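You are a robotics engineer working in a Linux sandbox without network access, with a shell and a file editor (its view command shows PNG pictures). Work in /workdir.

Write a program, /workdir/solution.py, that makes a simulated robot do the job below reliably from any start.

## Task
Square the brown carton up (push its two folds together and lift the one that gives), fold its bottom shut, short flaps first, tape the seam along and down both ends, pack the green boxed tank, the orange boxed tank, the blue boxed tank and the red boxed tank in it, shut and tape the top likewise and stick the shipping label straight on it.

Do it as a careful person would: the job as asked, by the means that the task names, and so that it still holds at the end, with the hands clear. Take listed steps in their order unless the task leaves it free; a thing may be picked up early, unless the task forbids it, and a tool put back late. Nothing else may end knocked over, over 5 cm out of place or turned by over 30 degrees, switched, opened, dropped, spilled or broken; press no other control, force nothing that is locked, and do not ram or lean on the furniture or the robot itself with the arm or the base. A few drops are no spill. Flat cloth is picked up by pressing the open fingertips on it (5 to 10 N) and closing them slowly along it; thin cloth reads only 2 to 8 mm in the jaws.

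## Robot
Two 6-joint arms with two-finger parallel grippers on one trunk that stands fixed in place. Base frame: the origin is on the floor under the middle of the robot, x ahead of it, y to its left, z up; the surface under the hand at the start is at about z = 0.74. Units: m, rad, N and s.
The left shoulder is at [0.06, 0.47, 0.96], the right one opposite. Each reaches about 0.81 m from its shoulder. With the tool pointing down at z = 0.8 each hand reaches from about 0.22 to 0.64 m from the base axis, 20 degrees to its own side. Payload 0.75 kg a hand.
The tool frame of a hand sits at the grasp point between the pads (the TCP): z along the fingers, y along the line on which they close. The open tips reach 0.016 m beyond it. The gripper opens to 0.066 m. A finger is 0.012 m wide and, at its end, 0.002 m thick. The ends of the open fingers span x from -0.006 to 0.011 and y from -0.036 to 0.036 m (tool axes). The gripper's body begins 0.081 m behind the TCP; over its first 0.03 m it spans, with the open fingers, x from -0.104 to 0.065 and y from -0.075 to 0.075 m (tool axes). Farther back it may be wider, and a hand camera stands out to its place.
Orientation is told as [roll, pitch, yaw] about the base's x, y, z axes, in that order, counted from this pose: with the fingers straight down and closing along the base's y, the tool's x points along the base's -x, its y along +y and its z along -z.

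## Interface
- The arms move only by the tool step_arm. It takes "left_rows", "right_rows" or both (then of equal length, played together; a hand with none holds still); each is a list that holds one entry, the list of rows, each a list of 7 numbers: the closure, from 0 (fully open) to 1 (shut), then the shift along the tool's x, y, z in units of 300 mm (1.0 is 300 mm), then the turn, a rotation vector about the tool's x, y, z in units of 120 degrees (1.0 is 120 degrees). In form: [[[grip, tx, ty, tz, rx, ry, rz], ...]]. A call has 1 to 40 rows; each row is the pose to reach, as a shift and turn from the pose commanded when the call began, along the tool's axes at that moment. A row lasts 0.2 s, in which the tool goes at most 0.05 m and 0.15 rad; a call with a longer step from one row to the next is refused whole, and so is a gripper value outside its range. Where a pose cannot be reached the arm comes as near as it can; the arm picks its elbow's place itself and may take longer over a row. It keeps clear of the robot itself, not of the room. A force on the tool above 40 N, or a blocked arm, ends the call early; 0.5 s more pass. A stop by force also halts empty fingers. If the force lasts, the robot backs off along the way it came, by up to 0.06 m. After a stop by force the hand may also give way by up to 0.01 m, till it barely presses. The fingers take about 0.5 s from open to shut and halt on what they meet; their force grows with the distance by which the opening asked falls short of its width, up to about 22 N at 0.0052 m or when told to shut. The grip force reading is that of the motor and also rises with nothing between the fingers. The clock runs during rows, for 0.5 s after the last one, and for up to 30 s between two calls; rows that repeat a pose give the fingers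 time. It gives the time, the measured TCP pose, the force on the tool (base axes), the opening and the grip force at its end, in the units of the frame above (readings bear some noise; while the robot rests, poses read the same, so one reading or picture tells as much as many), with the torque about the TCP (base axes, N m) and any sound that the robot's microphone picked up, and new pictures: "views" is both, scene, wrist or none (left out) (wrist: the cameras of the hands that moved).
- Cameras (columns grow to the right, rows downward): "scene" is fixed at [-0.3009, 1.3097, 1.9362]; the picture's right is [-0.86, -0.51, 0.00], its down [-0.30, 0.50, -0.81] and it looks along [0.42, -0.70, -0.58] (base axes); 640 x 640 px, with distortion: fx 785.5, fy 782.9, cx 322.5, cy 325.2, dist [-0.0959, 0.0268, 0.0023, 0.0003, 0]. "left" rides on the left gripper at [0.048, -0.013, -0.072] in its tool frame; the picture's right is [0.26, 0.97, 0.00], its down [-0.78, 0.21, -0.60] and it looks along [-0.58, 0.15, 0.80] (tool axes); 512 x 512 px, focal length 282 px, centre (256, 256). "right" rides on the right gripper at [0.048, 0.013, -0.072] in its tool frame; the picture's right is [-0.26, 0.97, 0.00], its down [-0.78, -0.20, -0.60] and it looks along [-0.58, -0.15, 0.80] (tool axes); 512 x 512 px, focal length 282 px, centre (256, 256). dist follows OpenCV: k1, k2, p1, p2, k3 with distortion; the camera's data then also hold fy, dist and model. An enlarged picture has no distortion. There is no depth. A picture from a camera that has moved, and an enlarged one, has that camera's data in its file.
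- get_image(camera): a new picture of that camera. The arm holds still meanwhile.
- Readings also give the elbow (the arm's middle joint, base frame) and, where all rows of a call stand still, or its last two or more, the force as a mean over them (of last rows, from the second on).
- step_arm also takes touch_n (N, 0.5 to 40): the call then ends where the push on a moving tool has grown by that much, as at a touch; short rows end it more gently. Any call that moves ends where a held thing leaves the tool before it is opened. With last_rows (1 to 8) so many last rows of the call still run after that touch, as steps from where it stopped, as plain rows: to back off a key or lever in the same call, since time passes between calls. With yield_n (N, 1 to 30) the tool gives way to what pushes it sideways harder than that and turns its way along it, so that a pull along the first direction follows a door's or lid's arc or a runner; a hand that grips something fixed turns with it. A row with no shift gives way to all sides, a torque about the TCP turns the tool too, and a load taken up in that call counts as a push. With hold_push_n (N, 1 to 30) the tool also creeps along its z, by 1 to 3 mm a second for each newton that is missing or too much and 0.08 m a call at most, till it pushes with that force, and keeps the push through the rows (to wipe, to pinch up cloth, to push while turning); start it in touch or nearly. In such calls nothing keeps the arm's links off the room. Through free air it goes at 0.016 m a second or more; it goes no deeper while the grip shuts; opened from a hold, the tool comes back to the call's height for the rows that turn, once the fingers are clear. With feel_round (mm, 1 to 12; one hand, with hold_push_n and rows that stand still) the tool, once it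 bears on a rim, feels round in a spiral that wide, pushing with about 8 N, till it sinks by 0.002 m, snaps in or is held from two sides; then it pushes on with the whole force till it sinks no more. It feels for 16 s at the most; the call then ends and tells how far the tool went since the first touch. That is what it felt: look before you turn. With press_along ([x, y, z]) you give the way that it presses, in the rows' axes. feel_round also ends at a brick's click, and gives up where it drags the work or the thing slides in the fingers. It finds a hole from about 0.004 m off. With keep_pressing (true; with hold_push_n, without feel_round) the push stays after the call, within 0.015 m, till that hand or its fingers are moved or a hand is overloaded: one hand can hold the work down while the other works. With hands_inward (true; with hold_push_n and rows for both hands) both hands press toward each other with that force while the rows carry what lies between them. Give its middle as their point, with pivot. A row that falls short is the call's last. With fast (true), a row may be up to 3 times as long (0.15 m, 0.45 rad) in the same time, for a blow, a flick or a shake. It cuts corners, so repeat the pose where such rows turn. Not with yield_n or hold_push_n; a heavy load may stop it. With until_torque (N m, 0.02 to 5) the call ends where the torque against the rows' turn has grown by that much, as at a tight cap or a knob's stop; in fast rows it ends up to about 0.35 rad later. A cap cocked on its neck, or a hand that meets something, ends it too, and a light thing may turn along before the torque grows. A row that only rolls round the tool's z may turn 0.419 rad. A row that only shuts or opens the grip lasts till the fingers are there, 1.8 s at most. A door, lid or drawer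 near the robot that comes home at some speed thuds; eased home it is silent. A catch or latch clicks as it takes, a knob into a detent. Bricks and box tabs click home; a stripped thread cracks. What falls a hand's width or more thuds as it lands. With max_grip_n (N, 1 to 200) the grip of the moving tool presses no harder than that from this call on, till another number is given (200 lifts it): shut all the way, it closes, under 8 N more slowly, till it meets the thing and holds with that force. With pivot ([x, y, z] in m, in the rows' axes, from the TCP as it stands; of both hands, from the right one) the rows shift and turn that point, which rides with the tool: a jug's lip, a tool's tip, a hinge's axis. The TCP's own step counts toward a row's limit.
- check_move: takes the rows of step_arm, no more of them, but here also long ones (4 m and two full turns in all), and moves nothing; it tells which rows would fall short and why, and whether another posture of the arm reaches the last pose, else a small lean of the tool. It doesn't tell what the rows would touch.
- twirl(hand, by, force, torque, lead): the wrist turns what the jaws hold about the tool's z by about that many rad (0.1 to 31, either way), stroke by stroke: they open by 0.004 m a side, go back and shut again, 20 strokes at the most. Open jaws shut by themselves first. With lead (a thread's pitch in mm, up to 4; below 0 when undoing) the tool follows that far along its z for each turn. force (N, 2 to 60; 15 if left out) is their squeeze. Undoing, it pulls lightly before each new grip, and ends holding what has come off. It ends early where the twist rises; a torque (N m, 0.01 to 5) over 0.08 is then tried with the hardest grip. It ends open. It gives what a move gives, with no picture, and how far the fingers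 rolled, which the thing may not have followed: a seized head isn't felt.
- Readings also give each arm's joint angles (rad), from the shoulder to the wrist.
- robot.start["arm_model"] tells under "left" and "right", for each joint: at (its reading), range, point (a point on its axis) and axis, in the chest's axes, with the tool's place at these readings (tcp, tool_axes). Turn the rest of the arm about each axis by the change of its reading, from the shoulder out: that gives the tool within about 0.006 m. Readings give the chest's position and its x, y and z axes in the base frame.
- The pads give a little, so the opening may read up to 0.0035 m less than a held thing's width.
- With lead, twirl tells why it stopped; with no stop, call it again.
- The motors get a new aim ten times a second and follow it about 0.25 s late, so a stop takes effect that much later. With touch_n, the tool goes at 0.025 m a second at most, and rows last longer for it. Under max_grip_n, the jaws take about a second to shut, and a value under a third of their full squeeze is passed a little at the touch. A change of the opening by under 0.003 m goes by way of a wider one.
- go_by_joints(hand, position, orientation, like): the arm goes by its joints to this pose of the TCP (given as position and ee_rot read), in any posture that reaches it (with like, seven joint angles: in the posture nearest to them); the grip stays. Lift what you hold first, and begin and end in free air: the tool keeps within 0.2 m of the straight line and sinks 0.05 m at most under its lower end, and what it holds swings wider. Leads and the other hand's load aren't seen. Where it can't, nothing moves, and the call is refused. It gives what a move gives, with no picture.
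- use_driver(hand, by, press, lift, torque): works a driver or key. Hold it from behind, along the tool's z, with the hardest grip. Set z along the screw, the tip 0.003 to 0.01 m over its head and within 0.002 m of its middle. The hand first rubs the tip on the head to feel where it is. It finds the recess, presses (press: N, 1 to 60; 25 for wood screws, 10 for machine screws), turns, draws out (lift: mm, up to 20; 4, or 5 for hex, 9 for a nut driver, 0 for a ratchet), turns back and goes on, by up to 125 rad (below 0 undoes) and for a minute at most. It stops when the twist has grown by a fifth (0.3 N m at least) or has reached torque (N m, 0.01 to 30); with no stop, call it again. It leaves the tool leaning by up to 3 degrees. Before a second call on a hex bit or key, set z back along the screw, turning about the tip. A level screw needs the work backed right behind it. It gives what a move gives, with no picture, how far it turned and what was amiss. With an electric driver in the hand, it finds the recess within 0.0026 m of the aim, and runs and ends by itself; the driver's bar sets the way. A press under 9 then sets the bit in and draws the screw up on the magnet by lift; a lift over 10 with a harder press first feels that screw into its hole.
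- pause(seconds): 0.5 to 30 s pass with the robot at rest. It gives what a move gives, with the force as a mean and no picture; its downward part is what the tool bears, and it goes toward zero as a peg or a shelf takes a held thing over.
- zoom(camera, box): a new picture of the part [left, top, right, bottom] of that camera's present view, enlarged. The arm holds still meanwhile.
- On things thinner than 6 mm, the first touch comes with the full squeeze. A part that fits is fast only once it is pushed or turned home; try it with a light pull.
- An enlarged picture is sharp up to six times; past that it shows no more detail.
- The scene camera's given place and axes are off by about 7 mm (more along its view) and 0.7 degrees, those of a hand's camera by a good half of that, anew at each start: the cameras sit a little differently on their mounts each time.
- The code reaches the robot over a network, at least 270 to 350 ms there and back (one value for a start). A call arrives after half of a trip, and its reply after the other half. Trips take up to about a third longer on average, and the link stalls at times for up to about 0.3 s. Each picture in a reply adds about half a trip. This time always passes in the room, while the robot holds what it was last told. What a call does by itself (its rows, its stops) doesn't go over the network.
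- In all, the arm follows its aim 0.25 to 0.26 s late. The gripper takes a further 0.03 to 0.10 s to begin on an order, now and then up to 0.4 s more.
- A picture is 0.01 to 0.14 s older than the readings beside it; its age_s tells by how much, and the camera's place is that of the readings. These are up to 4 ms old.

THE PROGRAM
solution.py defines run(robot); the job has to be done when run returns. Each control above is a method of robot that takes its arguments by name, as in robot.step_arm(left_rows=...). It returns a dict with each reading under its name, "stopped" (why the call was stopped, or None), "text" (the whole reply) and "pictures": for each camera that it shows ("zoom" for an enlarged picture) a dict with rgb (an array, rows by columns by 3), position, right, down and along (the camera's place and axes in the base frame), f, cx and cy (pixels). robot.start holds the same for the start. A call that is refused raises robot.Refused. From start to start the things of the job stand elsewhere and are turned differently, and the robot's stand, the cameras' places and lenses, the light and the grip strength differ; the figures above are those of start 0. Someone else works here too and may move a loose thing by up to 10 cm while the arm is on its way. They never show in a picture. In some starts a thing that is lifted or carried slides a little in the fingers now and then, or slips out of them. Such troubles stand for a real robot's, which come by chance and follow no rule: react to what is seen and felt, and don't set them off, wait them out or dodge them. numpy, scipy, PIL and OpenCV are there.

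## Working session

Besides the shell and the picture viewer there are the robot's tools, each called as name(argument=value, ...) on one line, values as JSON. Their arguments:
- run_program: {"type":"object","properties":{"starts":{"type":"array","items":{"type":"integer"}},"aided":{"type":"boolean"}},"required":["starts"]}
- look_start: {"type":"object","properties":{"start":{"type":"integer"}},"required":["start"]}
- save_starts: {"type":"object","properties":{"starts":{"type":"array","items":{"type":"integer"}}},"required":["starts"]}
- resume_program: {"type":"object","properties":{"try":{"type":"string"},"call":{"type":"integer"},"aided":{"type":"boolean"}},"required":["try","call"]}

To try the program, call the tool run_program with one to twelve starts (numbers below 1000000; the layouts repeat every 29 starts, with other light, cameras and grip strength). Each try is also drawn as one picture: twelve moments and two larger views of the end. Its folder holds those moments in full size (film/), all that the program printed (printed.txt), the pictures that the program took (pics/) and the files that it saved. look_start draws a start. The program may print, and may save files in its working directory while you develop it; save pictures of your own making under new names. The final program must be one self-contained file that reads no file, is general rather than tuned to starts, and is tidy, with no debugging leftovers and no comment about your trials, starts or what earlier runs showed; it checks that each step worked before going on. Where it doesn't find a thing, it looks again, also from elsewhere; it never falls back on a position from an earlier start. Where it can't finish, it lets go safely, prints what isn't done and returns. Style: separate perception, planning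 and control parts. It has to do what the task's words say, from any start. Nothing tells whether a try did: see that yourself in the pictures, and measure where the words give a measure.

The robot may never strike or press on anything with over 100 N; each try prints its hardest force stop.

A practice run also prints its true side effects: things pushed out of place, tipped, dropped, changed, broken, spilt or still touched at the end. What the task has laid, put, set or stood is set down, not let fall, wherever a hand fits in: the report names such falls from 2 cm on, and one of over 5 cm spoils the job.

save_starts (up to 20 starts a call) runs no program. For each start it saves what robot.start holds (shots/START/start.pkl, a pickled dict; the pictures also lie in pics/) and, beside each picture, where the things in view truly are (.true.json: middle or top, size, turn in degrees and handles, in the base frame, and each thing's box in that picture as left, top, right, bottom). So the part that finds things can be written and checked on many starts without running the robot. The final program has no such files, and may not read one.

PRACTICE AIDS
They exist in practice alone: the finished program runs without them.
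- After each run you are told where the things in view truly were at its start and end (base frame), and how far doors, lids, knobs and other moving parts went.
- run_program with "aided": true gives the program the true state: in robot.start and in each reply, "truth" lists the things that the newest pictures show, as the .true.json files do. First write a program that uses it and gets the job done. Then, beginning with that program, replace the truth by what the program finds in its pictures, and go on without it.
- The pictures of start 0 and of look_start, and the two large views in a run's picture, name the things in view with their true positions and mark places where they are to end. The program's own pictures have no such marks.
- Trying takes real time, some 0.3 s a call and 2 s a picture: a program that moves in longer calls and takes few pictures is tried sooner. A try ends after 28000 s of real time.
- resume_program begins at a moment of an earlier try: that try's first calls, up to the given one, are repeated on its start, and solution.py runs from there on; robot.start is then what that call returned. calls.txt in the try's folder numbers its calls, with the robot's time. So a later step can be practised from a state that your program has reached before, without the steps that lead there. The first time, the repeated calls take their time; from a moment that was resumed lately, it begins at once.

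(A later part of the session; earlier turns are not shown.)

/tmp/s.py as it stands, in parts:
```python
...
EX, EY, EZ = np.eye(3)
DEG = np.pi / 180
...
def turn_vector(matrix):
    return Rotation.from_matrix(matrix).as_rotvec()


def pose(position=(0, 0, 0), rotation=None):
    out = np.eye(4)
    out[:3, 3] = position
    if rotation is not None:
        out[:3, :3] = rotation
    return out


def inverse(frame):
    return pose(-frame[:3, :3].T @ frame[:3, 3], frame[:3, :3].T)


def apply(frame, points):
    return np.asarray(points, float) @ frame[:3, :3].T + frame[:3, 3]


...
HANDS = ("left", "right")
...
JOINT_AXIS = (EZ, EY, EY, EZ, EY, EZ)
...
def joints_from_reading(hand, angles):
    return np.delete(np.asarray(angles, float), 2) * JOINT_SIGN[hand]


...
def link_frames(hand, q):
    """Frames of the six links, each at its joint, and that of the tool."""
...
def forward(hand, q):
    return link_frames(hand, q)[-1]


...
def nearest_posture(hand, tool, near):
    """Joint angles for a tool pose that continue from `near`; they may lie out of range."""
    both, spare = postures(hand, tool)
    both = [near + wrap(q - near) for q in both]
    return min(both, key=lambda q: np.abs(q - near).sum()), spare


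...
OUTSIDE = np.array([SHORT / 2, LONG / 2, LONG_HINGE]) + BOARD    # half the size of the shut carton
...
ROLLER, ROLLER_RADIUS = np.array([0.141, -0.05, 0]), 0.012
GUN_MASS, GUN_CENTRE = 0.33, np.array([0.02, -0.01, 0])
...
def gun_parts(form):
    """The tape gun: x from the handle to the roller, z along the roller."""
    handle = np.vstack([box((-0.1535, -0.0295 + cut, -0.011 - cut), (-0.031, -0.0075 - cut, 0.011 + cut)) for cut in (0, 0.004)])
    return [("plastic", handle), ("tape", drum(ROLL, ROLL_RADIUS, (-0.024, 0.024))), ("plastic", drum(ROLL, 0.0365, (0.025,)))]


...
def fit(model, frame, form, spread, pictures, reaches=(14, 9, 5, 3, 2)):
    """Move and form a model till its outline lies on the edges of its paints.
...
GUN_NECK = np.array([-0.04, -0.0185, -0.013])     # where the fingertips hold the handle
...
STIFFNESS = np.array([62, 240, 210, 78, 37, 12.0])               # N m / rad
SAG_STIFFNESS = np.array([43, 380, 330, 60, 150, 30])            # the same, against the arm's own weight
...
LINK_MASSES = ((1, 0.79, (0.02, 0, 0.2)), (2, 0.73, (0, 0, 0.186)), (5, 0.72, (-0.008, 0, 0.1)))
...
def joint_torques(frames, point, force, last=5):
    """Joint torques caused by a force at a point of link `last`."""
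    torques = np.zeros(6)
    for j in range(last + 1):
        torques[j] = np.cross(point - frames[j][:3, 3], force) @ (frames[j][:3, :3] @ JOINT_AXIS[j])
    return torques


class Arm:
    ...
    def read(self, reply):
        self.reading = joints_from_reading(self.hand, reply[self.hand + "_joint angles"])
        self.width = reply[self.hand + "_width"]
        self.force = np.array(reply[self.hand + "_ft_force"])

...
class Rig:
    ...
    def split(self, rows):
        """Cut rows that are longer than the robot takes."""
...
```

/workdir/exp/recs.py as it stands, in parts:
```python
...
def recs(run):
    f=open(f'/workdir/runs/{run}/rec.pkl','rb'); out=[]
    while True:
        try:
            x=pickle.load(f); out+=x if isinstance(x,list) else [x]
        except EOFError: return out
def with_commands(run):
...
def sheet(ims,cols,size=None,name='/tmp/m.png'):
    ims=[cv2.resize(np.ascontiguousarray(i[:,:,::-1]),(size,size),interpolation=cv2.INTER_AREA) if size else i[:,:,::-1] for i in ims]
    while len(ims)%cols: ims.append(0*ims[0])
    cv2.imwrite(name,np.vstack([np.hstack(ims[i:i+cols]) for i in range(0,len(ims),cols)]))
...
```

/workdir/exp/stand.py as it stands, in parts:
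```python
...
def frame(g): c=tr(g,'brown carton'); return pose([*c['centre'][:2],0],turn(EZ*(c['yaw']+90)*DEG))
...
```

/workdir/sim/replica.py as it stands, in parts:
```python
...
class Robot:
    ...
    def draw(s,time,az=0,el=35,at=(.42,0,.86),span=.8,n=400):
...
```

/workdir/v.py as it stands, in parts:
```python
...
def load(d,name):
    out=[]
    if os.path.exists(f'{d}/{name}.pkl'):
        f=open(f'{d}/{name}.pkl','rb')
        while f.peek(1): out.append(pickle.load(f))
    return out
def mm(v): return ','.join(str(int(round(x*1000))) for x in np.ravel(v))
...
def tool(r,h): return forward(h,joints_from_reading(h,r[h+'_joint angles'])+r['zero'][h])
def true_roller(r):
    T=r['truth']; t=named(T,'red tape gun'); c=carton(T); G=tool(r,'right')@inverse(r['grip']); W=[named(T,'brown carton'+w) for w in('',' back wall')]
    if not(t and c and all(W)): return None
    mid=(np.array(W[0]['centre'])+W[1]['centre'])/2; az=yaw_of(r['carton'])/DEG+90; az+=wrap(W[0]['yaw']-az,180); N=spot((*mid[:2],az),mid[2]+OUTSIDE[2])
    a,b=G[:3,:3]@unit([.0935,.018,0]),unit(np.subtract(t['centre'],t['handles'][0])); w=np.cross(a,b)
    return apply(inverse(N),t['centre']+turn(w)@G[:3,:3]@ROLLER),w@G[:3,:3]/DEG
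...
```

View /tmp/m.png

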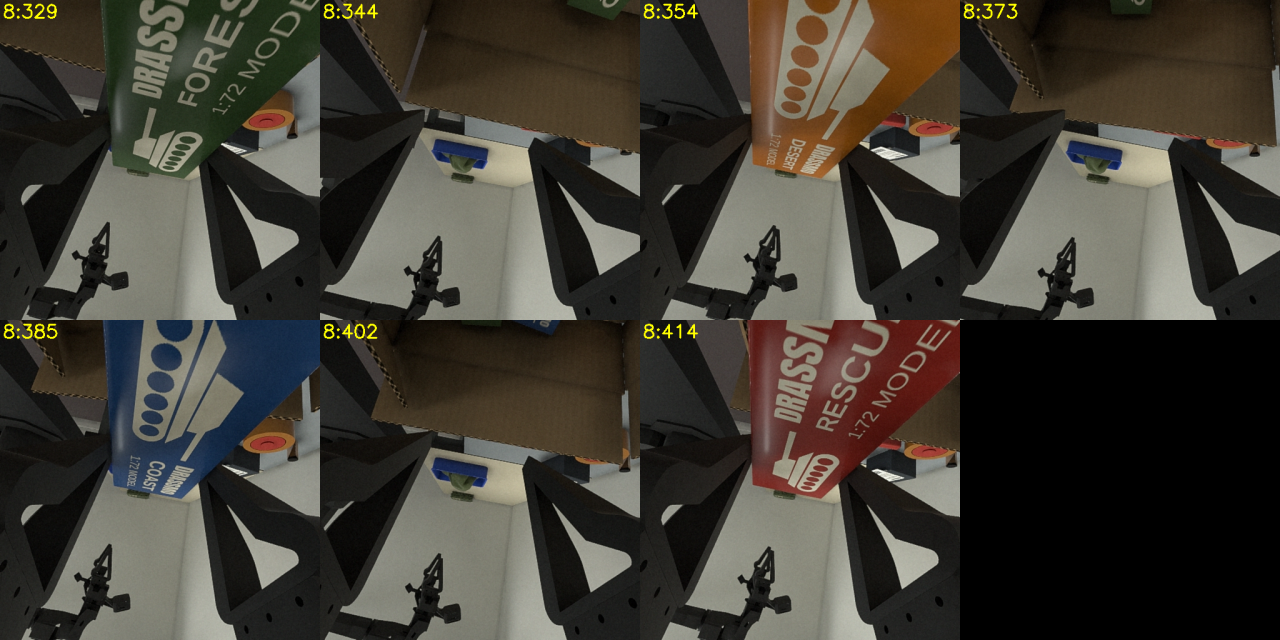

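```bash
cd /workdir && python3 - <<'E'
import sys; sys.argv=['v']; exec(open('/workdir/v.py').read().split("if __name__")[0])
out=[]
for d in sorted(glob.glob('runs/0*')):
    try: R=recs(d[5:])
    except Exception: continue
    v=[(t['now'],t['name'][13:],r.get('n')) for r in R for t in r.get('truth') or [] if 'flap' in t['name']]
    if v and min(v)[0]<-4: out.append((d[5:],min(v)))
print(out)
E
grep -n "flap" sim/replica.py | cut -c1-330 | head; python3 -c "
import json; L=json.load(open('/workdir/sim/layouts.json')); print(type(L),len(L)); print(L[0] if isinstance(L,list) else L['0'])"; grep -n "friction" sim/replica.py | cut -c1-250
```

```text
[('032_start0', (-6.2, 'back bottom flap', 51)), ('033_start0', (-21.1, 'front top flap', 27)), ('036_start0', (-7.9, 'front top flap', 50)), ('053_start3', (-9.9, 'front top flap', 97))]
29:        out+=f'<body name="{name} {e}" pos="0 0 {s*H}"><joint name="{name} {e}" axis="{-s} 0 0" range="{P["flap_range"]}" stiffness="{P["kflap"]*L}" damping="{0.03*L}" frictionloss="{P["frf"]*L}" armature="2e-4" solreffriction="0.003 1" solimpfriction="0.9999 0.9999 0.001"/>'+box(f'carton.{name}-{e}',(.003,-.003,0),(L-.003,0,
36:PARAMS=dict(density=0.52,kwall=0.35,kflap=1.5,fr=0.16,frf=0.55,keep=0.78,give=0.55,flap_range='-2.2 3.0',wall_max=135,mu=0.35,mu_card=0.4)
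66:        s.flaps=[f'{w} {e}' for e in('bottom','top') for w in('front','left','back','right')]
67:        s.creases=np.array([m.joint(n).qposadr[0] for n in['w0']+s.flaps]); m.qpos_spring[s.creases]=0; m.qpos_spring[s.creases[0]]=th0+((.085*np.cos(th0)-.05)/P['kwall'] if 'at' in P and P['at'][3]==0 else 0)
69:        for i,(n,a) in enumerate(zip(s.flaps,P.get('flaps',[]))):
81:        for i,n in enumerate(s.flaps):
113:        for n in s.flaps:
114:            L=.25 if n[0] in'fb' else .16; B=s.body(n); out.append(dict(name=f'brown carton {n} flap',id=n,now=round(s.d.joint(n).qpos[0]/DEG,1),pivot=apply(B,[L/2,0,0]).tolist()))
<class 'dict'> 10
{'room': [0.0, 0.0], 'carton': [[0.44, 0.07, 0.742], -90.0], 'label': [[0.555, -0.45, 0.815], -90.0], 'gun': [[0.459, -0.316, 0.769], 2.0], 'tanks': {'green': [[0.35, 0.275, 0.761], 3.0], 'orange': [[0.32, 0.394, 0.761], 75.0], 'blue': [[0.482, 0.33, 0.761], 173.0], 'red': [[0.459, 0.461, 0.761], 29.0]}, 'q': {'left': [0.482, -0.176, 0.0, 1.721, 0.0, 1.618, 0.48], 'right': [1.121, 0.822, 0.0, 0.281, 0.002, 2.061, 1.114]}}
14:    c='class="arm"'; J=lambda j:f'<joint name="{h}{j}" axis="{S(JOINT_AXIS[j])}" frictionloss="{play[j]*K[j]}" damping="{K[j]*0.08}" armature="{[.15,.15,.1,.03,.02,.01][j]}" solreffriction="0.004 1" solimpfriction="0.999 0.9999 0.001"/>'
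16:    fing=''.join(f'<body name="{h}f{k}" gravcomp="1"><joint name="{h}f{k}" type="slide" axis="0 {1-2*k} 0" range="0 0.033" armature="1" damping="150"/><geom name="{h}.finger{k}" type="mesh" mesh="finger{k}" {c} mass="0.02" priority="1" friction="{
29:        out+=f'<body name="{name} {e}" pos="0 0 {s*H}"><joint name="{name} {e}" axis="{-s} 0 0" range="{P["flap_range"]}" stiffness="{P["kflap"]*L}" damping="{0.03*L}" frictionloss="{P["frf"]*L}" armature="2e-4" solreffriction="0.003 1" solimpfric
32:    hinge=lambda n,s:f'<joint name="{n}" axis="0 0 {s}" ref="{np.pi/2}" range="{2*DEG} {P["wall_max"]*DEG}" stiffness="{P["kwall"] if n=="w0" else 0}" frictionloss="{P["fr"]*.38 if n=="w0" else 0}" damping="0.004" armature="2e-4" solreffriction="0
50:        things+=free('gun',[*L['gun'][0][:2],.7691],L['gun'][1],box('gun.handle',(-.1535,-.0295,-.015),(-.031,-.0075,.015),'mass=".06" rgba=".7 .1 .1 1"')+box('gun.plate',(-.041,-.04,-.029),(.08,.021,-.027),'mass=".05" rgba=".8 .8 .8 1"')+box('gun
58:<default><geom friction="{P['mu']}" solref="0.003 1" solimp="0.97 0.995 0.0005"/><default class="arm"><geom rgba=".25 .25 .27 1" friction=".5"/></default><default class="card"><geom rgba=".72 .55 .35 1" friction="{min(P['mu'],P['mu_card'])}"/></de
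```

```bash
cd /workdir && cat > /tmp/h.py <<'E'
import sys; sys.argv=['v']; exec(open('/workdir/v.py').read().split("if __name__")[0])
E
cat > /tmp/a.py <<'E'
exec(open('/tmp/h.py').read())
def taus(r,h):
    fr=link_frames(h,joints_from_reading(h,r[h+'_joint angles']))
    return joint_torques(fr,fr[-1][:3,3],np.array(r[h+'_ft_force']))+np.array([np.dot(r[h+'_wrist_torque'],f[:3,:3]@a) for f,a in zip(fr,JOINT_AXIS)])
for h in HANDS:
  for s in (1,2,4,6,8):
    T=np.array([taus(r,h) for r in load(f'runs/055_start{s}','rec') if r['call']=='step_arm' and h+'_rows' in r['args'] and re.match('survey|find',r['who'])])
    print(h,s,T.mean(0).round(2),T.std(0).round(2))
for s in (1,4):
  print('#',s)
  for r in load(f'runs/055_start{s}','rec'):
    if r['call']=='step_arm' and r['grip'] is not None and 'right_rows' in r['args']:
        fr=link_frames('right',joints_from_reading('right',r['right_joint angles'])+r['zero']['right']); G=fr[-1]@inverse(r['grip'])
        t=taus(r,'right')-joint_torques(fr,apply(G,GUN_CENTRE),-9.81*GUN_MASS*EZ)
        J=np.array([joint_torques(fr,apply(G,ROLLER),e) for e in r['carton'][:3,:3].T]).T; w=1/np.array([.25,2.5,1.8,.1,.06,.04])
        f=np.linalg.lstsq(np.vstack([J*w[:,None],np.diag([1,.1,.1])]),np.r_[t*w,0,0,0],rcond=None)[0]
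        print(r['who'][-3:],mm(apply(inverse(r['carton'])@G,ROLLER)[1:]-[0,OUTSIDE[2]]),*f.round(1),(r.get('heard') or '')[:1],end='| ')
E
python3 /tmp/a.py
```

```text
left 1 [ 0.01  0.19 -0.41  0.07 -0.25 -0.01] [0.57 0.56 1.35 0.24 0.88 0.08]
left 2 [ 0.02  0.32 -0.3   0.07 -0.22 -0.01] [0.66 0.58 1.51 0.22 0.99 0.05]
left 4 [-0.03  0.16 -0.39  0.03 -0.26 -0.01] [0.55 0.53 1.21 0.21 0.82 0.07]
left 6 [ 0.01  0.19 -0.37  0.05 -0.25 -0.01] [0.64 0.46 1.27 0.22 0.87 0.06]
left 8 [-0.12  0.21 -0.36  0.03 -0.2  -0.01] [0.73 0.59 1.55 0.22 0.97 0.06]
right 1 [-0.04 -0.04 -0.6  -0.13 -0.33 -0.01] [0.54 0.34 1.25 0.14 0.78 0.05]
right 2 [-0.03  0.02 -0.61 -0.13 -0.36 -0.01] [0.56 0.37 1.29 0.18 0.87 0.06]
right 4 [ 0.03  0.05 -0.52 -0.08 -0.31 -0.  ] [0.5  0.34 1.21 0.16 0.77 0.05]
right 6 [ 0.03 -0.05 -0.61 -0.1  -0.3  -0.01] [0.53 0.38 1.26 0.2  0.8  0.07]
right 8 [ 0.05  0.03 -0.6  -0.1  -0.33 -0.01] [0.56 0.42 1.3  0.22 0.8  0.07]
# 1
272 -314,-107 -0.4 -4.2 1.0 | 304 -179,-51 -3.6 3.2 -1.4 | 307 -143,-58 3.7 -4.4 0.6 | 298 -146,-51 3.4 -3.5 0.3 | 299 -143,-53 3.4 -4.0 0.6 | 299 -140,-51 3.7 -5.4 1.0 | 299 -140,-52 3.8 -4.4 0.5 | 299 -140,-52 3.4 -5.8 0.7 | 309 -138,-45 -2.9 -0.7 -1.5 r| 311 -137,-31 -0.1 -5.2 -1.3 r| 311 -135,-15 0.1 -4.1 -1.8 | 311 -135,-1 0.2 -4.6 -1.1 r| 312 -116,26 2.8 -3.9 3.4 | 313 -116,19 1.5 -1.7 3.8 | 298 -117,17 -0.7 0.1 -0.7 | 299 -118,17 0.7 -1.6 4.3 | 299 -118,16 1.8 -0.4 1.8 | 316 -108,9 0.2 -2.1 10.6 r| 316 -79,10 0.1 -1.3 8.8 r| 316 -54,9 0.1 -1.0 8.2 r| 316 -22,9 0.6 -0.8 7.8 r| 321 14,10 -0.3 0.0 -1.8 r| 321 53,9 0.4 -1.0 -5.7 r| 321 94,9 -1.4 -2.0 -4.7 r| 321 115,10 -2.3 -4.5 -6.1 | 322 145,0 -3.9 -6.9 -5.4 | 298 147,-3 -4.1 -6.5 -4.1 | 298 146,-8 4.0 5.6 2.7 | 298 147,-12 5.2 7.2 3.0 | 299 146,-12 4.7 7.5 3.2 | 299 144,-12 4.9 6.8 2.7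 | 299 140,-13 4.5 7.2 2.7 | 299 138,-14 4.8 8.0 3.2 | 299 138,-14 4.3 7.6 2.6 | 325 129,-7 -4.1 -3.1 -4.4 | 325 128,-20 -0.2 4.2 0.4 | 325 127,-34 -0.5 1.1 -1.5 | 325 127,-52 1.2 4.3 0.5 | 326 163,-50 -0.5 2.1 10.7 s| 327 240,-53 -2.2 -5.0 -8.4 | 280 -317,-105 -0.2 -3.7 -0.2 | 281 -491,-150 0.8 0.1 2.2 | # 4
272 -294,-105 0.7 -3.5 -0.5 | 304 -180,-48 -4.2 4.4 -2.3 | 307 -145,-55 3.5 -5.5 0.9 | 298 -146,-52 4.0 -4.7 1.2 | 298 -147,-50 -0.5 -0.2 -1.1 | 298 -147,-50 -1.4 1.6 -1.0 | 299 -143,-54 4.3 -5.3 1.4 | 299 -141,-55 3.6 -5.1 0.9 | 299 -138,-55 3.8 -4.0 0.7 | 299 -137,-56 3.1 -6.9 1.5 | 299 -137,-56 3.8 -4.9 0.2 | 309 -135,-49 -3.2 -2.5 -0.4 r| 311 -133,-33 0.3 -6.3 -0.9 r| 311 -133,-17 0.2 -5.2 -1.3 r| 311 -132,0 -0.3 -5.1 1.0 | 312 -117,24 3.0 -4.0 3.6 | 313 -116,19 0.8 -1.4 2.6 | 298 -117,19 -1.3 2.2 -5.0 | 298 -118,19 -2.7 2.0 -3.8 | 298 -117,16 -0.7 0.6 0.0 | 299 -117,15 0.3 -0.2 1.3 | 299 -117,13 0.9 0.6 -0.1 | 299 -118,11 -0.3 -0.5 2.3 | 299 -118,8 0.6 0.6 -0.3 | 299 -117,8 0.5 0.2 0.6 | 299 -118,6 0.8 1.2 -1.5 | 299 -117,6 0.9 0.0 2.3 | 299 -117,5 0.8 0.2 1.7 | 299 -118,5 0.6 -1.2 5.6 | 299 -118,5 0.3 -1.6 6.5 | 316 -111,4 1.1 -1.6 11.1 | 316 -83,4 0.0 -1.4 12.2 r| 316 -54,4 0.1 -1.4 12.4 r| 316 -26,3 0.1 -1.3 11.8 r| 321 10,3 0.0 -0.8 2.4 r| 321 49,4 -0.4 -1.2 0.9 r| 321 88,4 -0.4 -2.4 0.5 r| 321 109,5 -1.8 -3.3 0.6 r| 322 144,-6 -4.5 -5.8 -4.5 | 298 146,-5 -4.2 -7.1 -5.1 | 298 145,-14 5.1 7.2 2.8 | 298 148,-5 0.5 0.9 -0.9 | 299 147,-6 5.5 8.2 3.9 | 299 146,-6 4.9 7.5 3.2 | 325 127,2 -3.0 -3.9 -3.0 | 325 132,-10 -0.1 2.6 1.4 | 325 131,-27 0.6 1.8 0.7 | 325 131,-46 0.2 2.2 0.1 | 326 157,-48 -0.6 2.0 7.8 s| 327 243,-45 -1.9 -4.5 -8.0 | 280 -298,-100 0.1 -3.6 0.2 | 281 -470,-141 -0.6 3.0 1.2 | 
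```

```bash
cd /workdir && cat > /tmp/a.py <<'E'
exec(open('/tmp/h.py').read())
def defl(r,h,cmd):
    q=joints_from_reading(h,r[h+'_joint angles']); fr=link_frames(h,q+r['zero'][h])
    own=sum(joint_torques(fr,apply(fr[l],c),-9.81*m*EZ,l) for l,m,c in LINK_MASSES)
    return (q-nearest_posture(h,cmd,q)[0]-own/SAG_STIFFNESS)*STIFFNESS
for h in HANDS:
  for s in (1,2,4,6,8):
    T=np.array([defl(r,h,c[h]) for r,c,mv in with_commands(f'055_start{s}') if h in mv and c[h] is not None and re.match('survey|find',r['who'])])
    print(h,s,T.mean(0).round(2),T.std(0).round(2))
for s in (1,4,6):
  print('\n#',s)
  for r,c,mv in with_commands(f'055_start{s}'):
    if 'right' in mv and r['grip'] is not None:
        fr=link_frames('right',joints_from_reading('right',r['right_joint angles'])+r['zero']['right']); G=fr[-1]@inverse(r['grip'])
        t=defl(r,'right',c['right'])-joint_torques(fr,apply(G,GUN_CENTRE),-9.81*GUN_MASS*EZ)
        J=np.array([joint_torques(fr,apply(G,ROLLER),e) for e in r['carton'][:3,:3].T]).T; w=1/np.array([.25,2.5,1.8,.1,.06,.04])
        f=np.linalg.lstsq(np.vstack([J*w[:,None],np.diag([1,.1,.1])]),np.r_[t*w,0,0,0],rcond=None)[0]
        print(r['who'][-3:],mm(apply(inverse(r['carton'])@G,ROLLER)[1:]-[0,OUTSIDE[2]]),*f[1:].round(1),(r.get('heard') or '')[:1],end='| ')
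E
python3 /tmp/a.py
```

```text
left 1 [ 0.13  1.46 -0.96 -0.07  0.04 -0.  ] [0.29 2.15 1.87 0.33 0.19 0.07]
left 2 [ 0.14  1.12 -0.23 -0.19 -0.03  0.03] [0.34 2.33 2.19 0.28 0.15 0.08]
left 4 [ 0.03  1.56 -0.92 -0.02  0.   -0.02] [0.27 2.28 1.93 0.31 0.16 0.07]
left 6 [ 0.09  1.59 -1.06 -0.03  0.06 -0.01] [0.34 2.27 1.47 0.21 0.1  0.07]
left 8 [ 0.12  1.35 -0.58 -0.04  0.04  0.01] [0.28 2.14 2.23 0.49 0.2  0.08]
right 1 [-0.1   0.87 -0.86  0.16  0.   -0.02] [0.39 2.12 1.86 0.39 0.13 0.1 ]
right 2 [-0.28  0.7  -0.66  0.23 -0.   -0.05] [0.37 1.8  1.79 0.36 0.13 0.1 ]
right 4 [-0.25  0.92 -0.92  0.11  0.07 -0.05] [0.34 1.7  1.68 0.32 0.13 0.1 ]
right 6 [-0.12  1.05 -0.83  0.08  0.05 -0.03] [0.33 2.02 1.97 0.29 0.16 0.08]
right 8 [-0.1   0.79 -1.02  0.17 -0.02 -0.03] [0.46 2.14 1.76 0.49 0.13 0.12]

# 1
272 -314,-107 0.6 -3.2 | 304 -179,-51 -0.0 -0.5 | 307 -143,-58 0.1 -0.4 | 298 -146,-51 0.0 -0.4 | 299 -143,-53 0.0 -0.5 | 299 -140,-51 -0.0 -0.4 | 299 -140,-52 -0.4 -0.3 | 299 -140,-52 -1.0 0.0 | 309 -138,-45 -3.7 1.0 r| 311 -137,-31 -3.7 1.3 r| 311 -135,-15 -3.6 1.2 | 311 -135,-1 -3.5 1.0 r| 312 -116,26 -0.3 1.7 | 313 -116,19 -0.2 1.3 | 298 -117,17 -0.3 0.6 | 299 -118,17 -0.2 -0.6 | 299 -118,16 -0.1 -1.1 | 316 -108,9 -0.3 4.6 r| 316 -79,10 0.1 3.6 r| 316 -54,9 -0.4 5.0 r| 316 -22,9 -0.4 2.6 r| 321 14,10 -0.3 3.4 r| 321 53,9 0.1 1.4 r| 321 94,9 -0.1 0.2 r| 321 115,10 -0.4 0.0 | 322 145,0 -0.1 -1.4 | 298 147,-3 -0.2 -0.4 | 298 146,-8 -0.4 0.6 | 298 147,-12 -0.3 -0.1 | 299 146,-12 0.2 -0.0 | 299 144,-12 0.4 -0.2 | 299 140,-13 0.3 -0.4 | 299 138,-14 0.5 -0.4 | 299 138,-14 0.8 -0.4 | 325 129,-7 2.8 0.7 | 325 128,-20 2.3 0.4 | 325 127,-34 2.2 0.6 | 325 127,-52 2.1 0.5 | 326 163,-50 0.5 3.5 s| 327 240,-53 0.2 0.9 | 280 -317,-105 0.3 -5.2 | 281 -491,-150 0.0 -4.6 | 
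# 4
272 -294,-105 0.3 -4.2 | 304 -180,-48 0.0 -0.9 | 307 -145,-55 0.1 0.1 | 298 -146,-52 -0.2 0.8 | 298 -147,-50 -0.4 0.9 | 298 -147,-50 -0.5 0.7 | 299 -143,-54 -0.3 0.2 | 299 -141,-55 -0.5 -0.1 | 299 -138,-55 -0.4 -0.0 | 299 -137,-56 -0.7 -0.2 | 299 -137,-56 -1.1 -0.1 | 309 -135,-49 -4.5 2.1 r| 311 -133,-33 -4.1 1.5 r| 311 -133,-17 -4.1 1.6 r| 311 -132,0 -3.7 1.7 | 312 -117,24 -0.4 1.9 | 313 -116,19 -0.2 1.8 | 298 -117,19 -0.0 0.8 | 298 -118,19 0.0 -0.9 | 298 -117,16 0.1 -0.0 | 299 -117,15 0.2 -1.0 | 299 -117,13 0.2 -1.0 | 299 -118,11 0.2 -1.0 | 299 -118,8 0.2 -1.1 | 299 -117,8 0.2 -1.0 | 299 -118,6 0.2 -1.1 | 299 -117,6 0.2 0.1 | 299 -117,5 0.4 0.0 | 299 -118,5 0.1 1.3 | 299 -118,5 0.2 2.0 | 316 -111,4 -0.5 6.7 | 316 -83,4 -0.2 9.2 r| 316 -54,4 -0.3 8.2 r| 316 -26,3 -0.7 6.2 r| 321 10,3 -0.4 4.3 r| 321 49,4 -1.2 7.1 r| 321 88,4 -0.6 5.1 r| 321 109,5 -0.7 3.5 r| 322 144,-6 -0.2 -1.2 | 298 146,-5 -0.7 -0.9 | 298 145,-14 -0.7 -0.5 | 298 148,-5 -0.7 -0.3 | 299 147,-6 -0.0 -0.2 | 299 146,-6 0.3 0.1 | 325 127,2 1.0 0.2 | 325 132,-10 1.7 0.9 | 325 131,-27 1.3 -0.4 | 325 131,-46 1.3 -0.8 | 326 157,-48 0.2 2.0 s| 327 243,-45 0.4 1.4 | 280 -298,-100 0.3 -7.0 | 281 -470,-141 1.5 3.3 | 
# 6
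272 -228,-105 0.5 -6.2 | 304 -179,-50 0.6 -1.5 | 307 -145,-58 0.0 -0.2 | 298 -145,-51 -0.2 0.4 | 299 -143,-50 -0.3 0.6 | 299 -140,-51 -0.3 0.4 | 299 -139,-52 -0.6 0.6 | 299 -139,-51 -0.9 0.7 | 309 -138,-47 -4.4 1.9 r| 311 -137,-30 -4.1 1.0 r| 311 -136,-17 -4.0 0.7 r| 311 -131,5 -3.2 1.2 r| 312 -119,25 -0.5 1.6 | 313 -116,20 -0.1 1.0 | 298 -118,19 -0.4 1.8 | 298 -118,18 -0.3 0.6 | 299 -117,14 -0.3 0.5 | 299 -117,13 -0.3 0.1 | 299 -117,11 -0.4 -0.1 | 299 -117,11 -0.3 -0.2 | 299 -118,9 -0.4 -0.2 | 299 -118,7 -0.4 -0.4 | 299 -117,6 -0.3 -0.0 | 299 -116,5 -0.2 1.1 | 299 -116,5 -0.3 1.5 | 299 -116,5 -0.2 1.4 | 316 -107,5 -0.3 7.3 | 316 -80,5 -0.1 7.2 r| 316 -52,5 -0.4 6.3 r| 316 -23,5 -0.9 6.0 r| 321 16,6 -0.5 5.2 r| 321 52,6 -1.0 6.7 r| 321 90,7 -0.7 6.2 r| 321 113,7 -0.8 3.4 r| 322 147,-4 -0.7 -1.6 | 298 145,-6 -1.0 -1.0 | 298 147,-13 -0.5 -0.7 | 298 146,-2 -0.7 0.0 | 299 145,-3 -0.1 0.4 | 299 143,-2 0.1 0.2 | 299 139,-3 -0.0 -0.3 | 299 137,-4 0.2 -0.2 | 299 134,-4 0.0 -0.4 | 299 133,-5 0.3 -0.4 | 299 132,-3 0.7 0.2 | 325 124,5 2.9 1.7 | 325 125,3 3.6 5.0 | 325 127,1 4.6 8.3 | 325 128,-41 3.3 1.4 r| 326 155,-49 0.0 4.7 | 327 242,-44 0.3 0.8 s| 280 -228,-100 0.2 -3.9 | 281 -385,-146 1.0 1.0 | 
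```

```bash
cd /workdir && cat > /tmp/a.py <<'E'
exec(open('/tmp/h.py').read())
ims=[]
for s in (1,2,4,6,8):
    d=f'runs/055_start{s}'; R=load(d,'rec'); grip=[r['grip'] for r in R if r['grip'] is not None][0]
    for r,nx in zip(R,R[1:]): r['truth']=nx.get('truth') if nx['call']=='zoom' else r.get('truth')
    rs=[r for r in R if r['who']=='surface:299' and r['call']=='step_arm']
    D=np.array([np.r_[(t[0]-apply(inverse(r['carton'])@tool(r,'right')@inverse(grip),ROLLER))[0]*1000,t[1]] for r in rs if (t:=true_roller(r))])
    m=[m for m in load(d,'meta') if m['who'].startswith('take_gun')][-1]; p=pic(m); G=forward('right',p.reading+p.arm.zero)@inverse(grip)
    model=lambda f:[(a,b-GUN_NECK) for a,b in gun_parts(f)]
    S=fit(model,G@pose(GUN_NECK),np.zeros(0),[.004,.001,.004,.01,.06,.02],[p],(28,18,10,6,3,2)); F=S.frame@pose(-GUN_NECK)
    print(s,'grip',rs[0]['right_grasp_force'],round(np.arcsin(-grip[2,2])/DEG),'true dx,rot',D.mean(0).round(1),'fit',f'{S.support:.2f}/{S.count}',mm((inverse(G@pose(GUN_NECK))@S.frame)[:3,3]),(turn_vector((inverse(G)@F)[:3,:3])/DEG).round(1),'roller',mm(apply(inverse(G)@F,ROLLER)-ROLLER))
    ims.append(draw(p,gun_parts(()),F))
sheet(ims,5,260)
E
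python3 /tmp/a.py
```

```text
1 grip 23.3 60 true dx,rot [ 5.1 -0.3  1.8 -0.1] fit 0.55/123 3,0,0 [-0.4 -1.3 -1.1] roller 2,-4,5
2 grip 32.9 56 true dx,rot [ 9.1 -0.1  0.5  0.1] fit 0.51/122 5,1,-11 [ 0.1 -7.6 -2.6] roller 0,-7,13
4 grip 32.2 56 true dx,rot [ 0.8 -0.1  0.5  0.2] fit 0.46/105 -1,1,-3 [-0.6 -2.3 -1.6] roller -3,-4,5
6 grip 32.8 56 true dx,rot [ 2.2 -0.1  0.3  0.4] fit 0.57/130 2,0,-4 [ 0.5 -7.2 -2.3] roller -2,-7,18
8 grip 33.3 60 true dx,rot [ 9.9 -0.4  2.   0.1] fit 0.59/142 1,0,-5 [ 0.8 -5.2 -1.5] roller -1,-5,11
```

View /tmp/m.png

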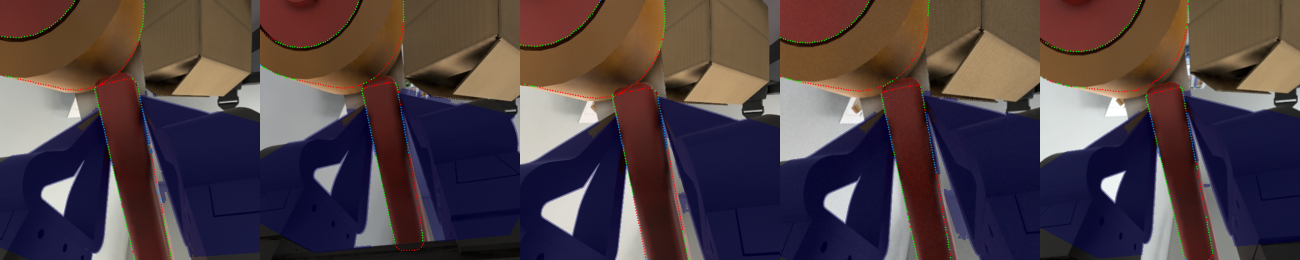

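```bash
cd /workdir && wc -l src/*.py && cat src/1_geometry.py src/2_things.py
```

```text
  203 src/1_geometry.py
   92 src/2_things.py
  295 src/3_perception.py
  125 src/4_travel.py
  242 src/5_plans.py
  285 src/6_control.py
  494 src/7_job.py
 1736 total
import re
from itertools import product

import cv2
import numpy as np
from scipy.optimize import least_squares
from scipy.spatial.distance import cdist
from scipy.spatial.transform import Rotation

# ======================================================================
# Geometry
# ======================================================================

EX, EY, EZ = np.eye(3)
DEG = np.pi / 180


def unit(v):
    v = np.asarray(v, float)
    return v / np.linalg.norm(v)


def turn(vector):
    """Rotation matrix of a rotation vector."""
    return cv2.Rodrigues(np.asarray(vector, float))[0]


def turn_vector(matrix):
    return Rotation.from_matrix(matrix).as_rotvec()


def pose(position=(0, 0, 0), rotation=None):
    out = np.eye(4)
    out[:3, 3] = position
    if rotation is not None:
        out[:3, :3] = rotation
    return out


def inverse(frame):
    return pose(-frame[:3, :3].T @ frame[:3, 3], frame[:3, :3].T)


def apply(frame, points):
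    return np.asarray(points, float) @ frame[:3, :3].T + frame[:3, 3]


def shifted(frame, offset):
    return pose(frame[:3, 3] + offset, frame[:3, :3])


def about(point, vector):
    """The motion that turns by a rotation vector about a point."""
    point, rotation = np.asarray(point, float), turn(vector)
    return pose(point - rotation @ point, rotation)


def axes(z, x=None, y=None):
    """Rotation with the given z axis, and its x or y axis as near as may be to the given one."""
    z = unit(z)
    if x is None:
        x = np.cross(y, z)
    x = unit(np.asarray(x, float) - z * (z @ x))
    return np.c_[x, np.cross(z, x), z]


def blend(a, b, share):
    step = turn_vector(a[:3, :3].T @ b[:3, :3])
    return pose(a[:3, 3] + share * (b[:3, 3] - a[:3, 3]), a[:3, :3] @ turn(share * step))


def apart(a, b):
    """Distance and angle between two poses."""
    return (np.linalg.norm(a[:3, 3] - b[:3, 3]),
            np.linalg.norm(turn_vector(a[:3, :3].T @ b[:3, :3])))


def wrap(angle, period=2 * np.pi):
    return (angle + period / 2) % period - period / 2


def heading(azimuth, dip=0.0):
    """Unit vector with this azimuth that points `dip` below the horizon."""
    return np.array([np.cos(azimuth) * np.cos(dip), np.sin(azimuth) * np.cos(dip), -np.sin(dip)])


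def pointing(azimuth, dip, roll=0):
    """Rotation whose z axis has this azimuth and dip; at roll 0 its x axis is the lower side. In degrees."""
    return axes(heading(azimuth * DEG, dip * DEG), x=heading(azimuth * DEG, (dip + 90) * DEG)) @ turn(EZ * roll * DEG)


def sin(degrees):
    return np.sin(degrees * DEG)


def cos(degrees):
    return np.cos(degrees * DEG)


def yaw_of(frame):
    return np.arctan2(frame[1, 0], frame[0, 0])


def offset_of(frame):
    return np.r_[frame[:3, 3], turn_vector(frame[:3, :3])]


# ======================================================================
# Arm kinematics
# ======================================================================

HANDS = ("left", "right")
OTHER = {"left": "right", "right": "left"}
SIDE = {"left": 1, "right": -1}
SHOULDER = {"left": np.array([0.06, 0.47, 0.96]), "right": np.array([0.06, -0.47, 0.96])}
UPPER_ARM, ELBOW_BEND, FOREARM, HAND_LENGTH = 0.30585, 0.19596, 0.3, 0.1997
JOINT_LOW = np.array([-3.054, -1.815, 0.2, -3.054, -1.832, -3.054])
JOINT_HIGH = np.array([3.054, 1.221, 3.106, 3.054, 2.199, 3.054])
JOINT_SIGN = {"left": np.array([-1, 1, 1, -1, 1, -1]), "right": np.ones(6)}
JOINT_AXIS = (EZ, EY, EY, EZ, EY, EZ)
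LINK = (np.zeros(3), UPPER_ARM * np.array([np.sin(ELBOW_BEND), 0, np.cos(ELBOW_BEND)]),
        FOREARM * EZ, np.zeros(3), np.zeros(3), HAND_LENGTH * EZ)
CAMERA_MOUNT = {"left": pose([0.0485, -0.013, -0.0725], turn([-0.5437, -0.418, 1.265])),
                "right": pose([0.0482, 0.013, -0.072], turn([-0.4476, -0.5825, 1.76]))}
FULL_OPENING = 0.066
TIP = np.array([0.003, 0, 0.016])          # between the fingertips, in the tool frame
TIP_EDGE = np.array([0.005, 0, 0])         # from there to their edge on the camera's side


def tip_at(place, rotation, edge=0):
    """The tool pose that has the fingertips, or their edge on one side, at a place."""
    return pose(np.asarray(place) - rotation @ (TIP + edge * TIP_EDGE), rotation)


def joints_from_reading(hand, angles):
    return np.delete(np.asarray(angles, float), 2) * JOINT_SIGN[hand]


def joints_to_reading(hand, q):
    return np.insert(q * JOINT_SIGN[hand], 2, 0.0).tolist()


def link_frames(hand, q):
    """Frames of the six links, each at its joint, and that of the tool."""
    position, rotation, frames = SHOULDER[hand], np.eye(3), []
    for angle, axis, link in zip(q, JOINT_AXIS, LINK):
        rotation = rotation @ turn(axis * angle)
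        frames.append(pose(position, rotation))
        position = position + rotation @ link
    return frames + [pose(position, rotation)]


def forward(hand, q):
    return link_frames(hand, q)[-1]


def postures(hand, tool):
    """Both wrist postures for a tool pose, and the reach that is left over (below 0: too far)."""
    wrist = tool[:3, 3] - HAND_LENGTH * tool[:3, 2] - SHOULDER[hand]
    distance = np.linalg.norm(wrist)
    bend = np.arccos(np.clip((distance ** 2 - UPPER_ARM ** 2 - FOREARM ** 2) / (2 * UPPER_ARM * FOREARM), -1, 1))
    lean = np.arctan2(np.hypot(wrist[0], wrist[1]), wrist[2])
    lean -= np.arctan2(FOREARM * np.sin(bend), UPPER_ARM + FOREARM * np.cos(bend))
    arm = [np.arctan2(wrist[1], wrist[0]), lean - ELBOW_BEND, bend + ELBOW_BEND]
    r = (turn(EZ * arm[0]) @ turn(EY * (arm[1] + arm[2]))).T @ tool[:3, :3]
    roll, pitch, spin = np.arctan2(r[1, 2], r[0, 2]), np.arccos(np.clip(r[2, 2], -1, 1)), np.arctan2(r[2, 1], -r[2, 0])
    both = [np.array(arm + [roll, pitch, spin]), np.array(arm + [wrap(roll + np.pi), -pitch, wrap(spin + np.pi)])]
    return both, UPPER_ARM + FOREARM - distance


def nearest_posture(hand, tool, near):
    """Joint angles for a tool pose that continue from `near`; they may lie out of range."""
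    both, spare = postures(hand, tool)
    both = [near + wrap(q - near) for q in both]
    return min(both, key=lambda q: np.abs(q - near).sum()), spare


def joint_room(q):
    return min((q - JOINT_LOW).min(), (JOINT_HIGH - q).min())


def follow(hand, q, tools):
    """Joint angles along a path of tool poses from q on, and the least room (rad) that they leave."""
    trail, room = [], np.inf
    for a, b in zip(tools[:1] + tools, tools):
        count = int(max(np.divide(apart(a, b), (0.04, 0.2)))) + 1
        for k in range(count):
            after, spare = nearest_posture(hand, blend(a, b, (k + 1) / count), q)
            room = min(room, joint_room(after), 10 * spare, 0.9 - np.abs(after - q).max())
            q = after
            trail.append(q)
    return trail, room


TOOL_DOWN = np.diag([-1.0, 1.0, -1.0])


def rotation_from_reading(rpy):
    return Rotation.from_euler("xyz", rpy).as_matrix() @ TOOL_DOWN


def rotation_to_reading(rotation):
    return Rotation.from_matrix(rotation @ TOOL_DOWN).as_euler("xyz").tolist()


# ======================================================================
# The things of the job, as lists of (paint, corners of a convex part)
# ======================================================================

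TABLE = 0.74
LONG, SHORT, FLAP, BOARD = 0.25, 0.16, 0.08, 0.003    # the carton's inner sides, its flaps, its thickness
LONG_HINGE, SHORT_HINGE = 0.0505, 0.047               # from the middle of the walls
OUTSIDE = np.array([SHORT / 2, LONG / 2, LONG_HINGE]) + BOARD    # half the size of the shut carton
TANK = np.array([0.115, 0.052, 0.042])
TANK_PAINTS = ("green", "orange", "blue", "red")
LABEL = np.array([0.114, 0.076])
LABEL_HEIGHT = 0.075                                  # on its feeder
GUN_HEIGHT = 0.029                                    # of its middle, as it lies
ROLL, ROLL_RADIUS = np.array([0.031, 0.009, 0]), 0.0535
ROLLER, ROLLER_RADIUS = np.array([0.141, -0.05, 0]), 0.012
GUN_MASS, GUN_CENTRE = 0.33, np.array([0.02, -0.01, 0])
EXTENTS = {"gun": [((-0.04, -0.065, -0.03), (0.155, 0.063, 0.028)), ((-0.155, -0.03, -0.03), (-0.03, -0.007, 0.015))],
           "label": [((-0.057, -0.06, -0.075), (0.086, 0.06, 0.002))], **dict.fromkeys(TANK_PAINTS, [(-TANK / 2, TANK / 2)])}
GUN_SPHERES = np.array([[0.031, 0.009, 0, 0.06], [0.137, -0.043, 0, 0.032], [0.095, -0.025, 0, 0.035],
                        [-0.09, -0.018, 0, 0.02], [-0.135, -0.018, 0, 0.02]])
TANK_SPHERES = np.array([[x, 0, 0, 0.037] for x in (-0.038, 0, 0.038)])
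LABEL_SPHERES = np.array([[-0.025, 0, 0, 0.045], [0.025, 0, -0.015, 0.05]])


def box(low, high):
    return np.array([[x, y, z] for x in (low[0], high[0]) for y in (low[1], high[1]) for z in (low[2], high[2])], float)


def drum(centre, radius, heights):
    return np.array([centre + radius * heading(angle) + z * EZ for angle in np.arange(32) * np.pi / 16 for z in heights])


def carton_parts(form):
    """The carton about its middle: y along the seam, z up its tube.

    form: the skew of the short walls, then the angles of the upper and of the lower flaps, each in the
    order +x, +y, -x, -y; a flap is open at 0 and shut at a right angle.
    """
    across, parts = heading(form[0]), []
    sides = [(across * SHORT / 2, EY, LONG, LONG_HINGE), (EY * LONG / 2, -across, SHORT, SHORT_HINGE)]
    sides += [(-middle, -along, length, hinge) for middle, along, length, hinge in sides]
    for k, (middle, along, length, hinge) in enumerate(sides):
        wall = pose(middle, axes(EZ, y=along))
        parts.append(apply(wall, box((0, -length / 2, -hinge), (BOARD, length / 2, hinge))))
        for end, angle in ((1, form[1 + k]), (-1, form[5 + k])):
            flap = box((0, BOARD - length / 2, 0), (BOARD, length / 2 - BOARD, end * FLAP))
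            parts.append(apply(wall @ pose(end * hinge * EZ, turn(-end * angle * EY)), flap))
    return [("card", corners) for corners in parts]


def lying_parts(form):
    """The carton on a long wall, opened by the angle form[0]: x along its tube, y to the lower fold, z up."""
    middle = SHORT / 2 * np.array([0, -np.cos(form[0]), np.sin(form[0])]) + BOARD * EZ
    frame = pose(middle, axes(EX, x=EZ))
    return [(paint, apply(frame, corners)) for paint, corners in carton_parts(np.r_[90 * DEG - form[0], np.zeros(8)])]


def tank_parts(paint):
    """The model of a boxed tank's upper face, about the middle of the box."""
    return lambda form: [(paint, box(TANK * (-0.5, -0.5, 0.5), TANK / 2))]


def gun_parts(form):
    """The tape gun: x from the handle to the roller, z along the roller."""
    handle = np.vstack([box((-0.1535, -0.0295 + cut, -0.011 - cut), (-0.031, -0.0075 - cut, 0.011 + cut)) for cut in (0, 0.004)])
    return [("plastic", handle), ("tape", drum(ROLL, ROLL_RADIUS, (-0.024, 0.024))), ("plastic", drum(ROLL, 0.0365, (0.025,)))]


def label_parts(form):
    """The label about its middle: x away from its free end, z out of its face."""
    return [("white", box((*-LABEL / 2, 0), (*LABEL / 2, 0)))]


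def feeder_parts(form):
    """The label with the rim of its feeder."""
    rims = [((-0.025, side * 0.042, 0), (0.08, side * 0.055, 0)) for side in (-1, 1)] + [((0.062, -0.05, 0), (0.08, 0.05, 0))]
    return label_parts(form) + [("feeder", box(*rim)) for rim in rims]


def finger_parts(opening, length):
    """So much of both fingers' ends, in the tool frame."""
    tip = box((-0.0016, -0.0006, 0.0169), (0.0083, 0.0004, 0.0169))
    root = tip + length * box((-0.338, 0.088, -1), (0.208, 0.413, -1))
    return [("dark", (np.vstack([tip, root]) + EY * opening / 2) * (1, side, 1)) for side in (-1, 1)]


def flat_parts(form):
    """The upper face of the flat carton."""
    parts = [corners for _, corners in lying_parts([2 * DEG])]
    return [("lit card", corners[4:]) for corners in parts[:3] + parts[9:]]
```

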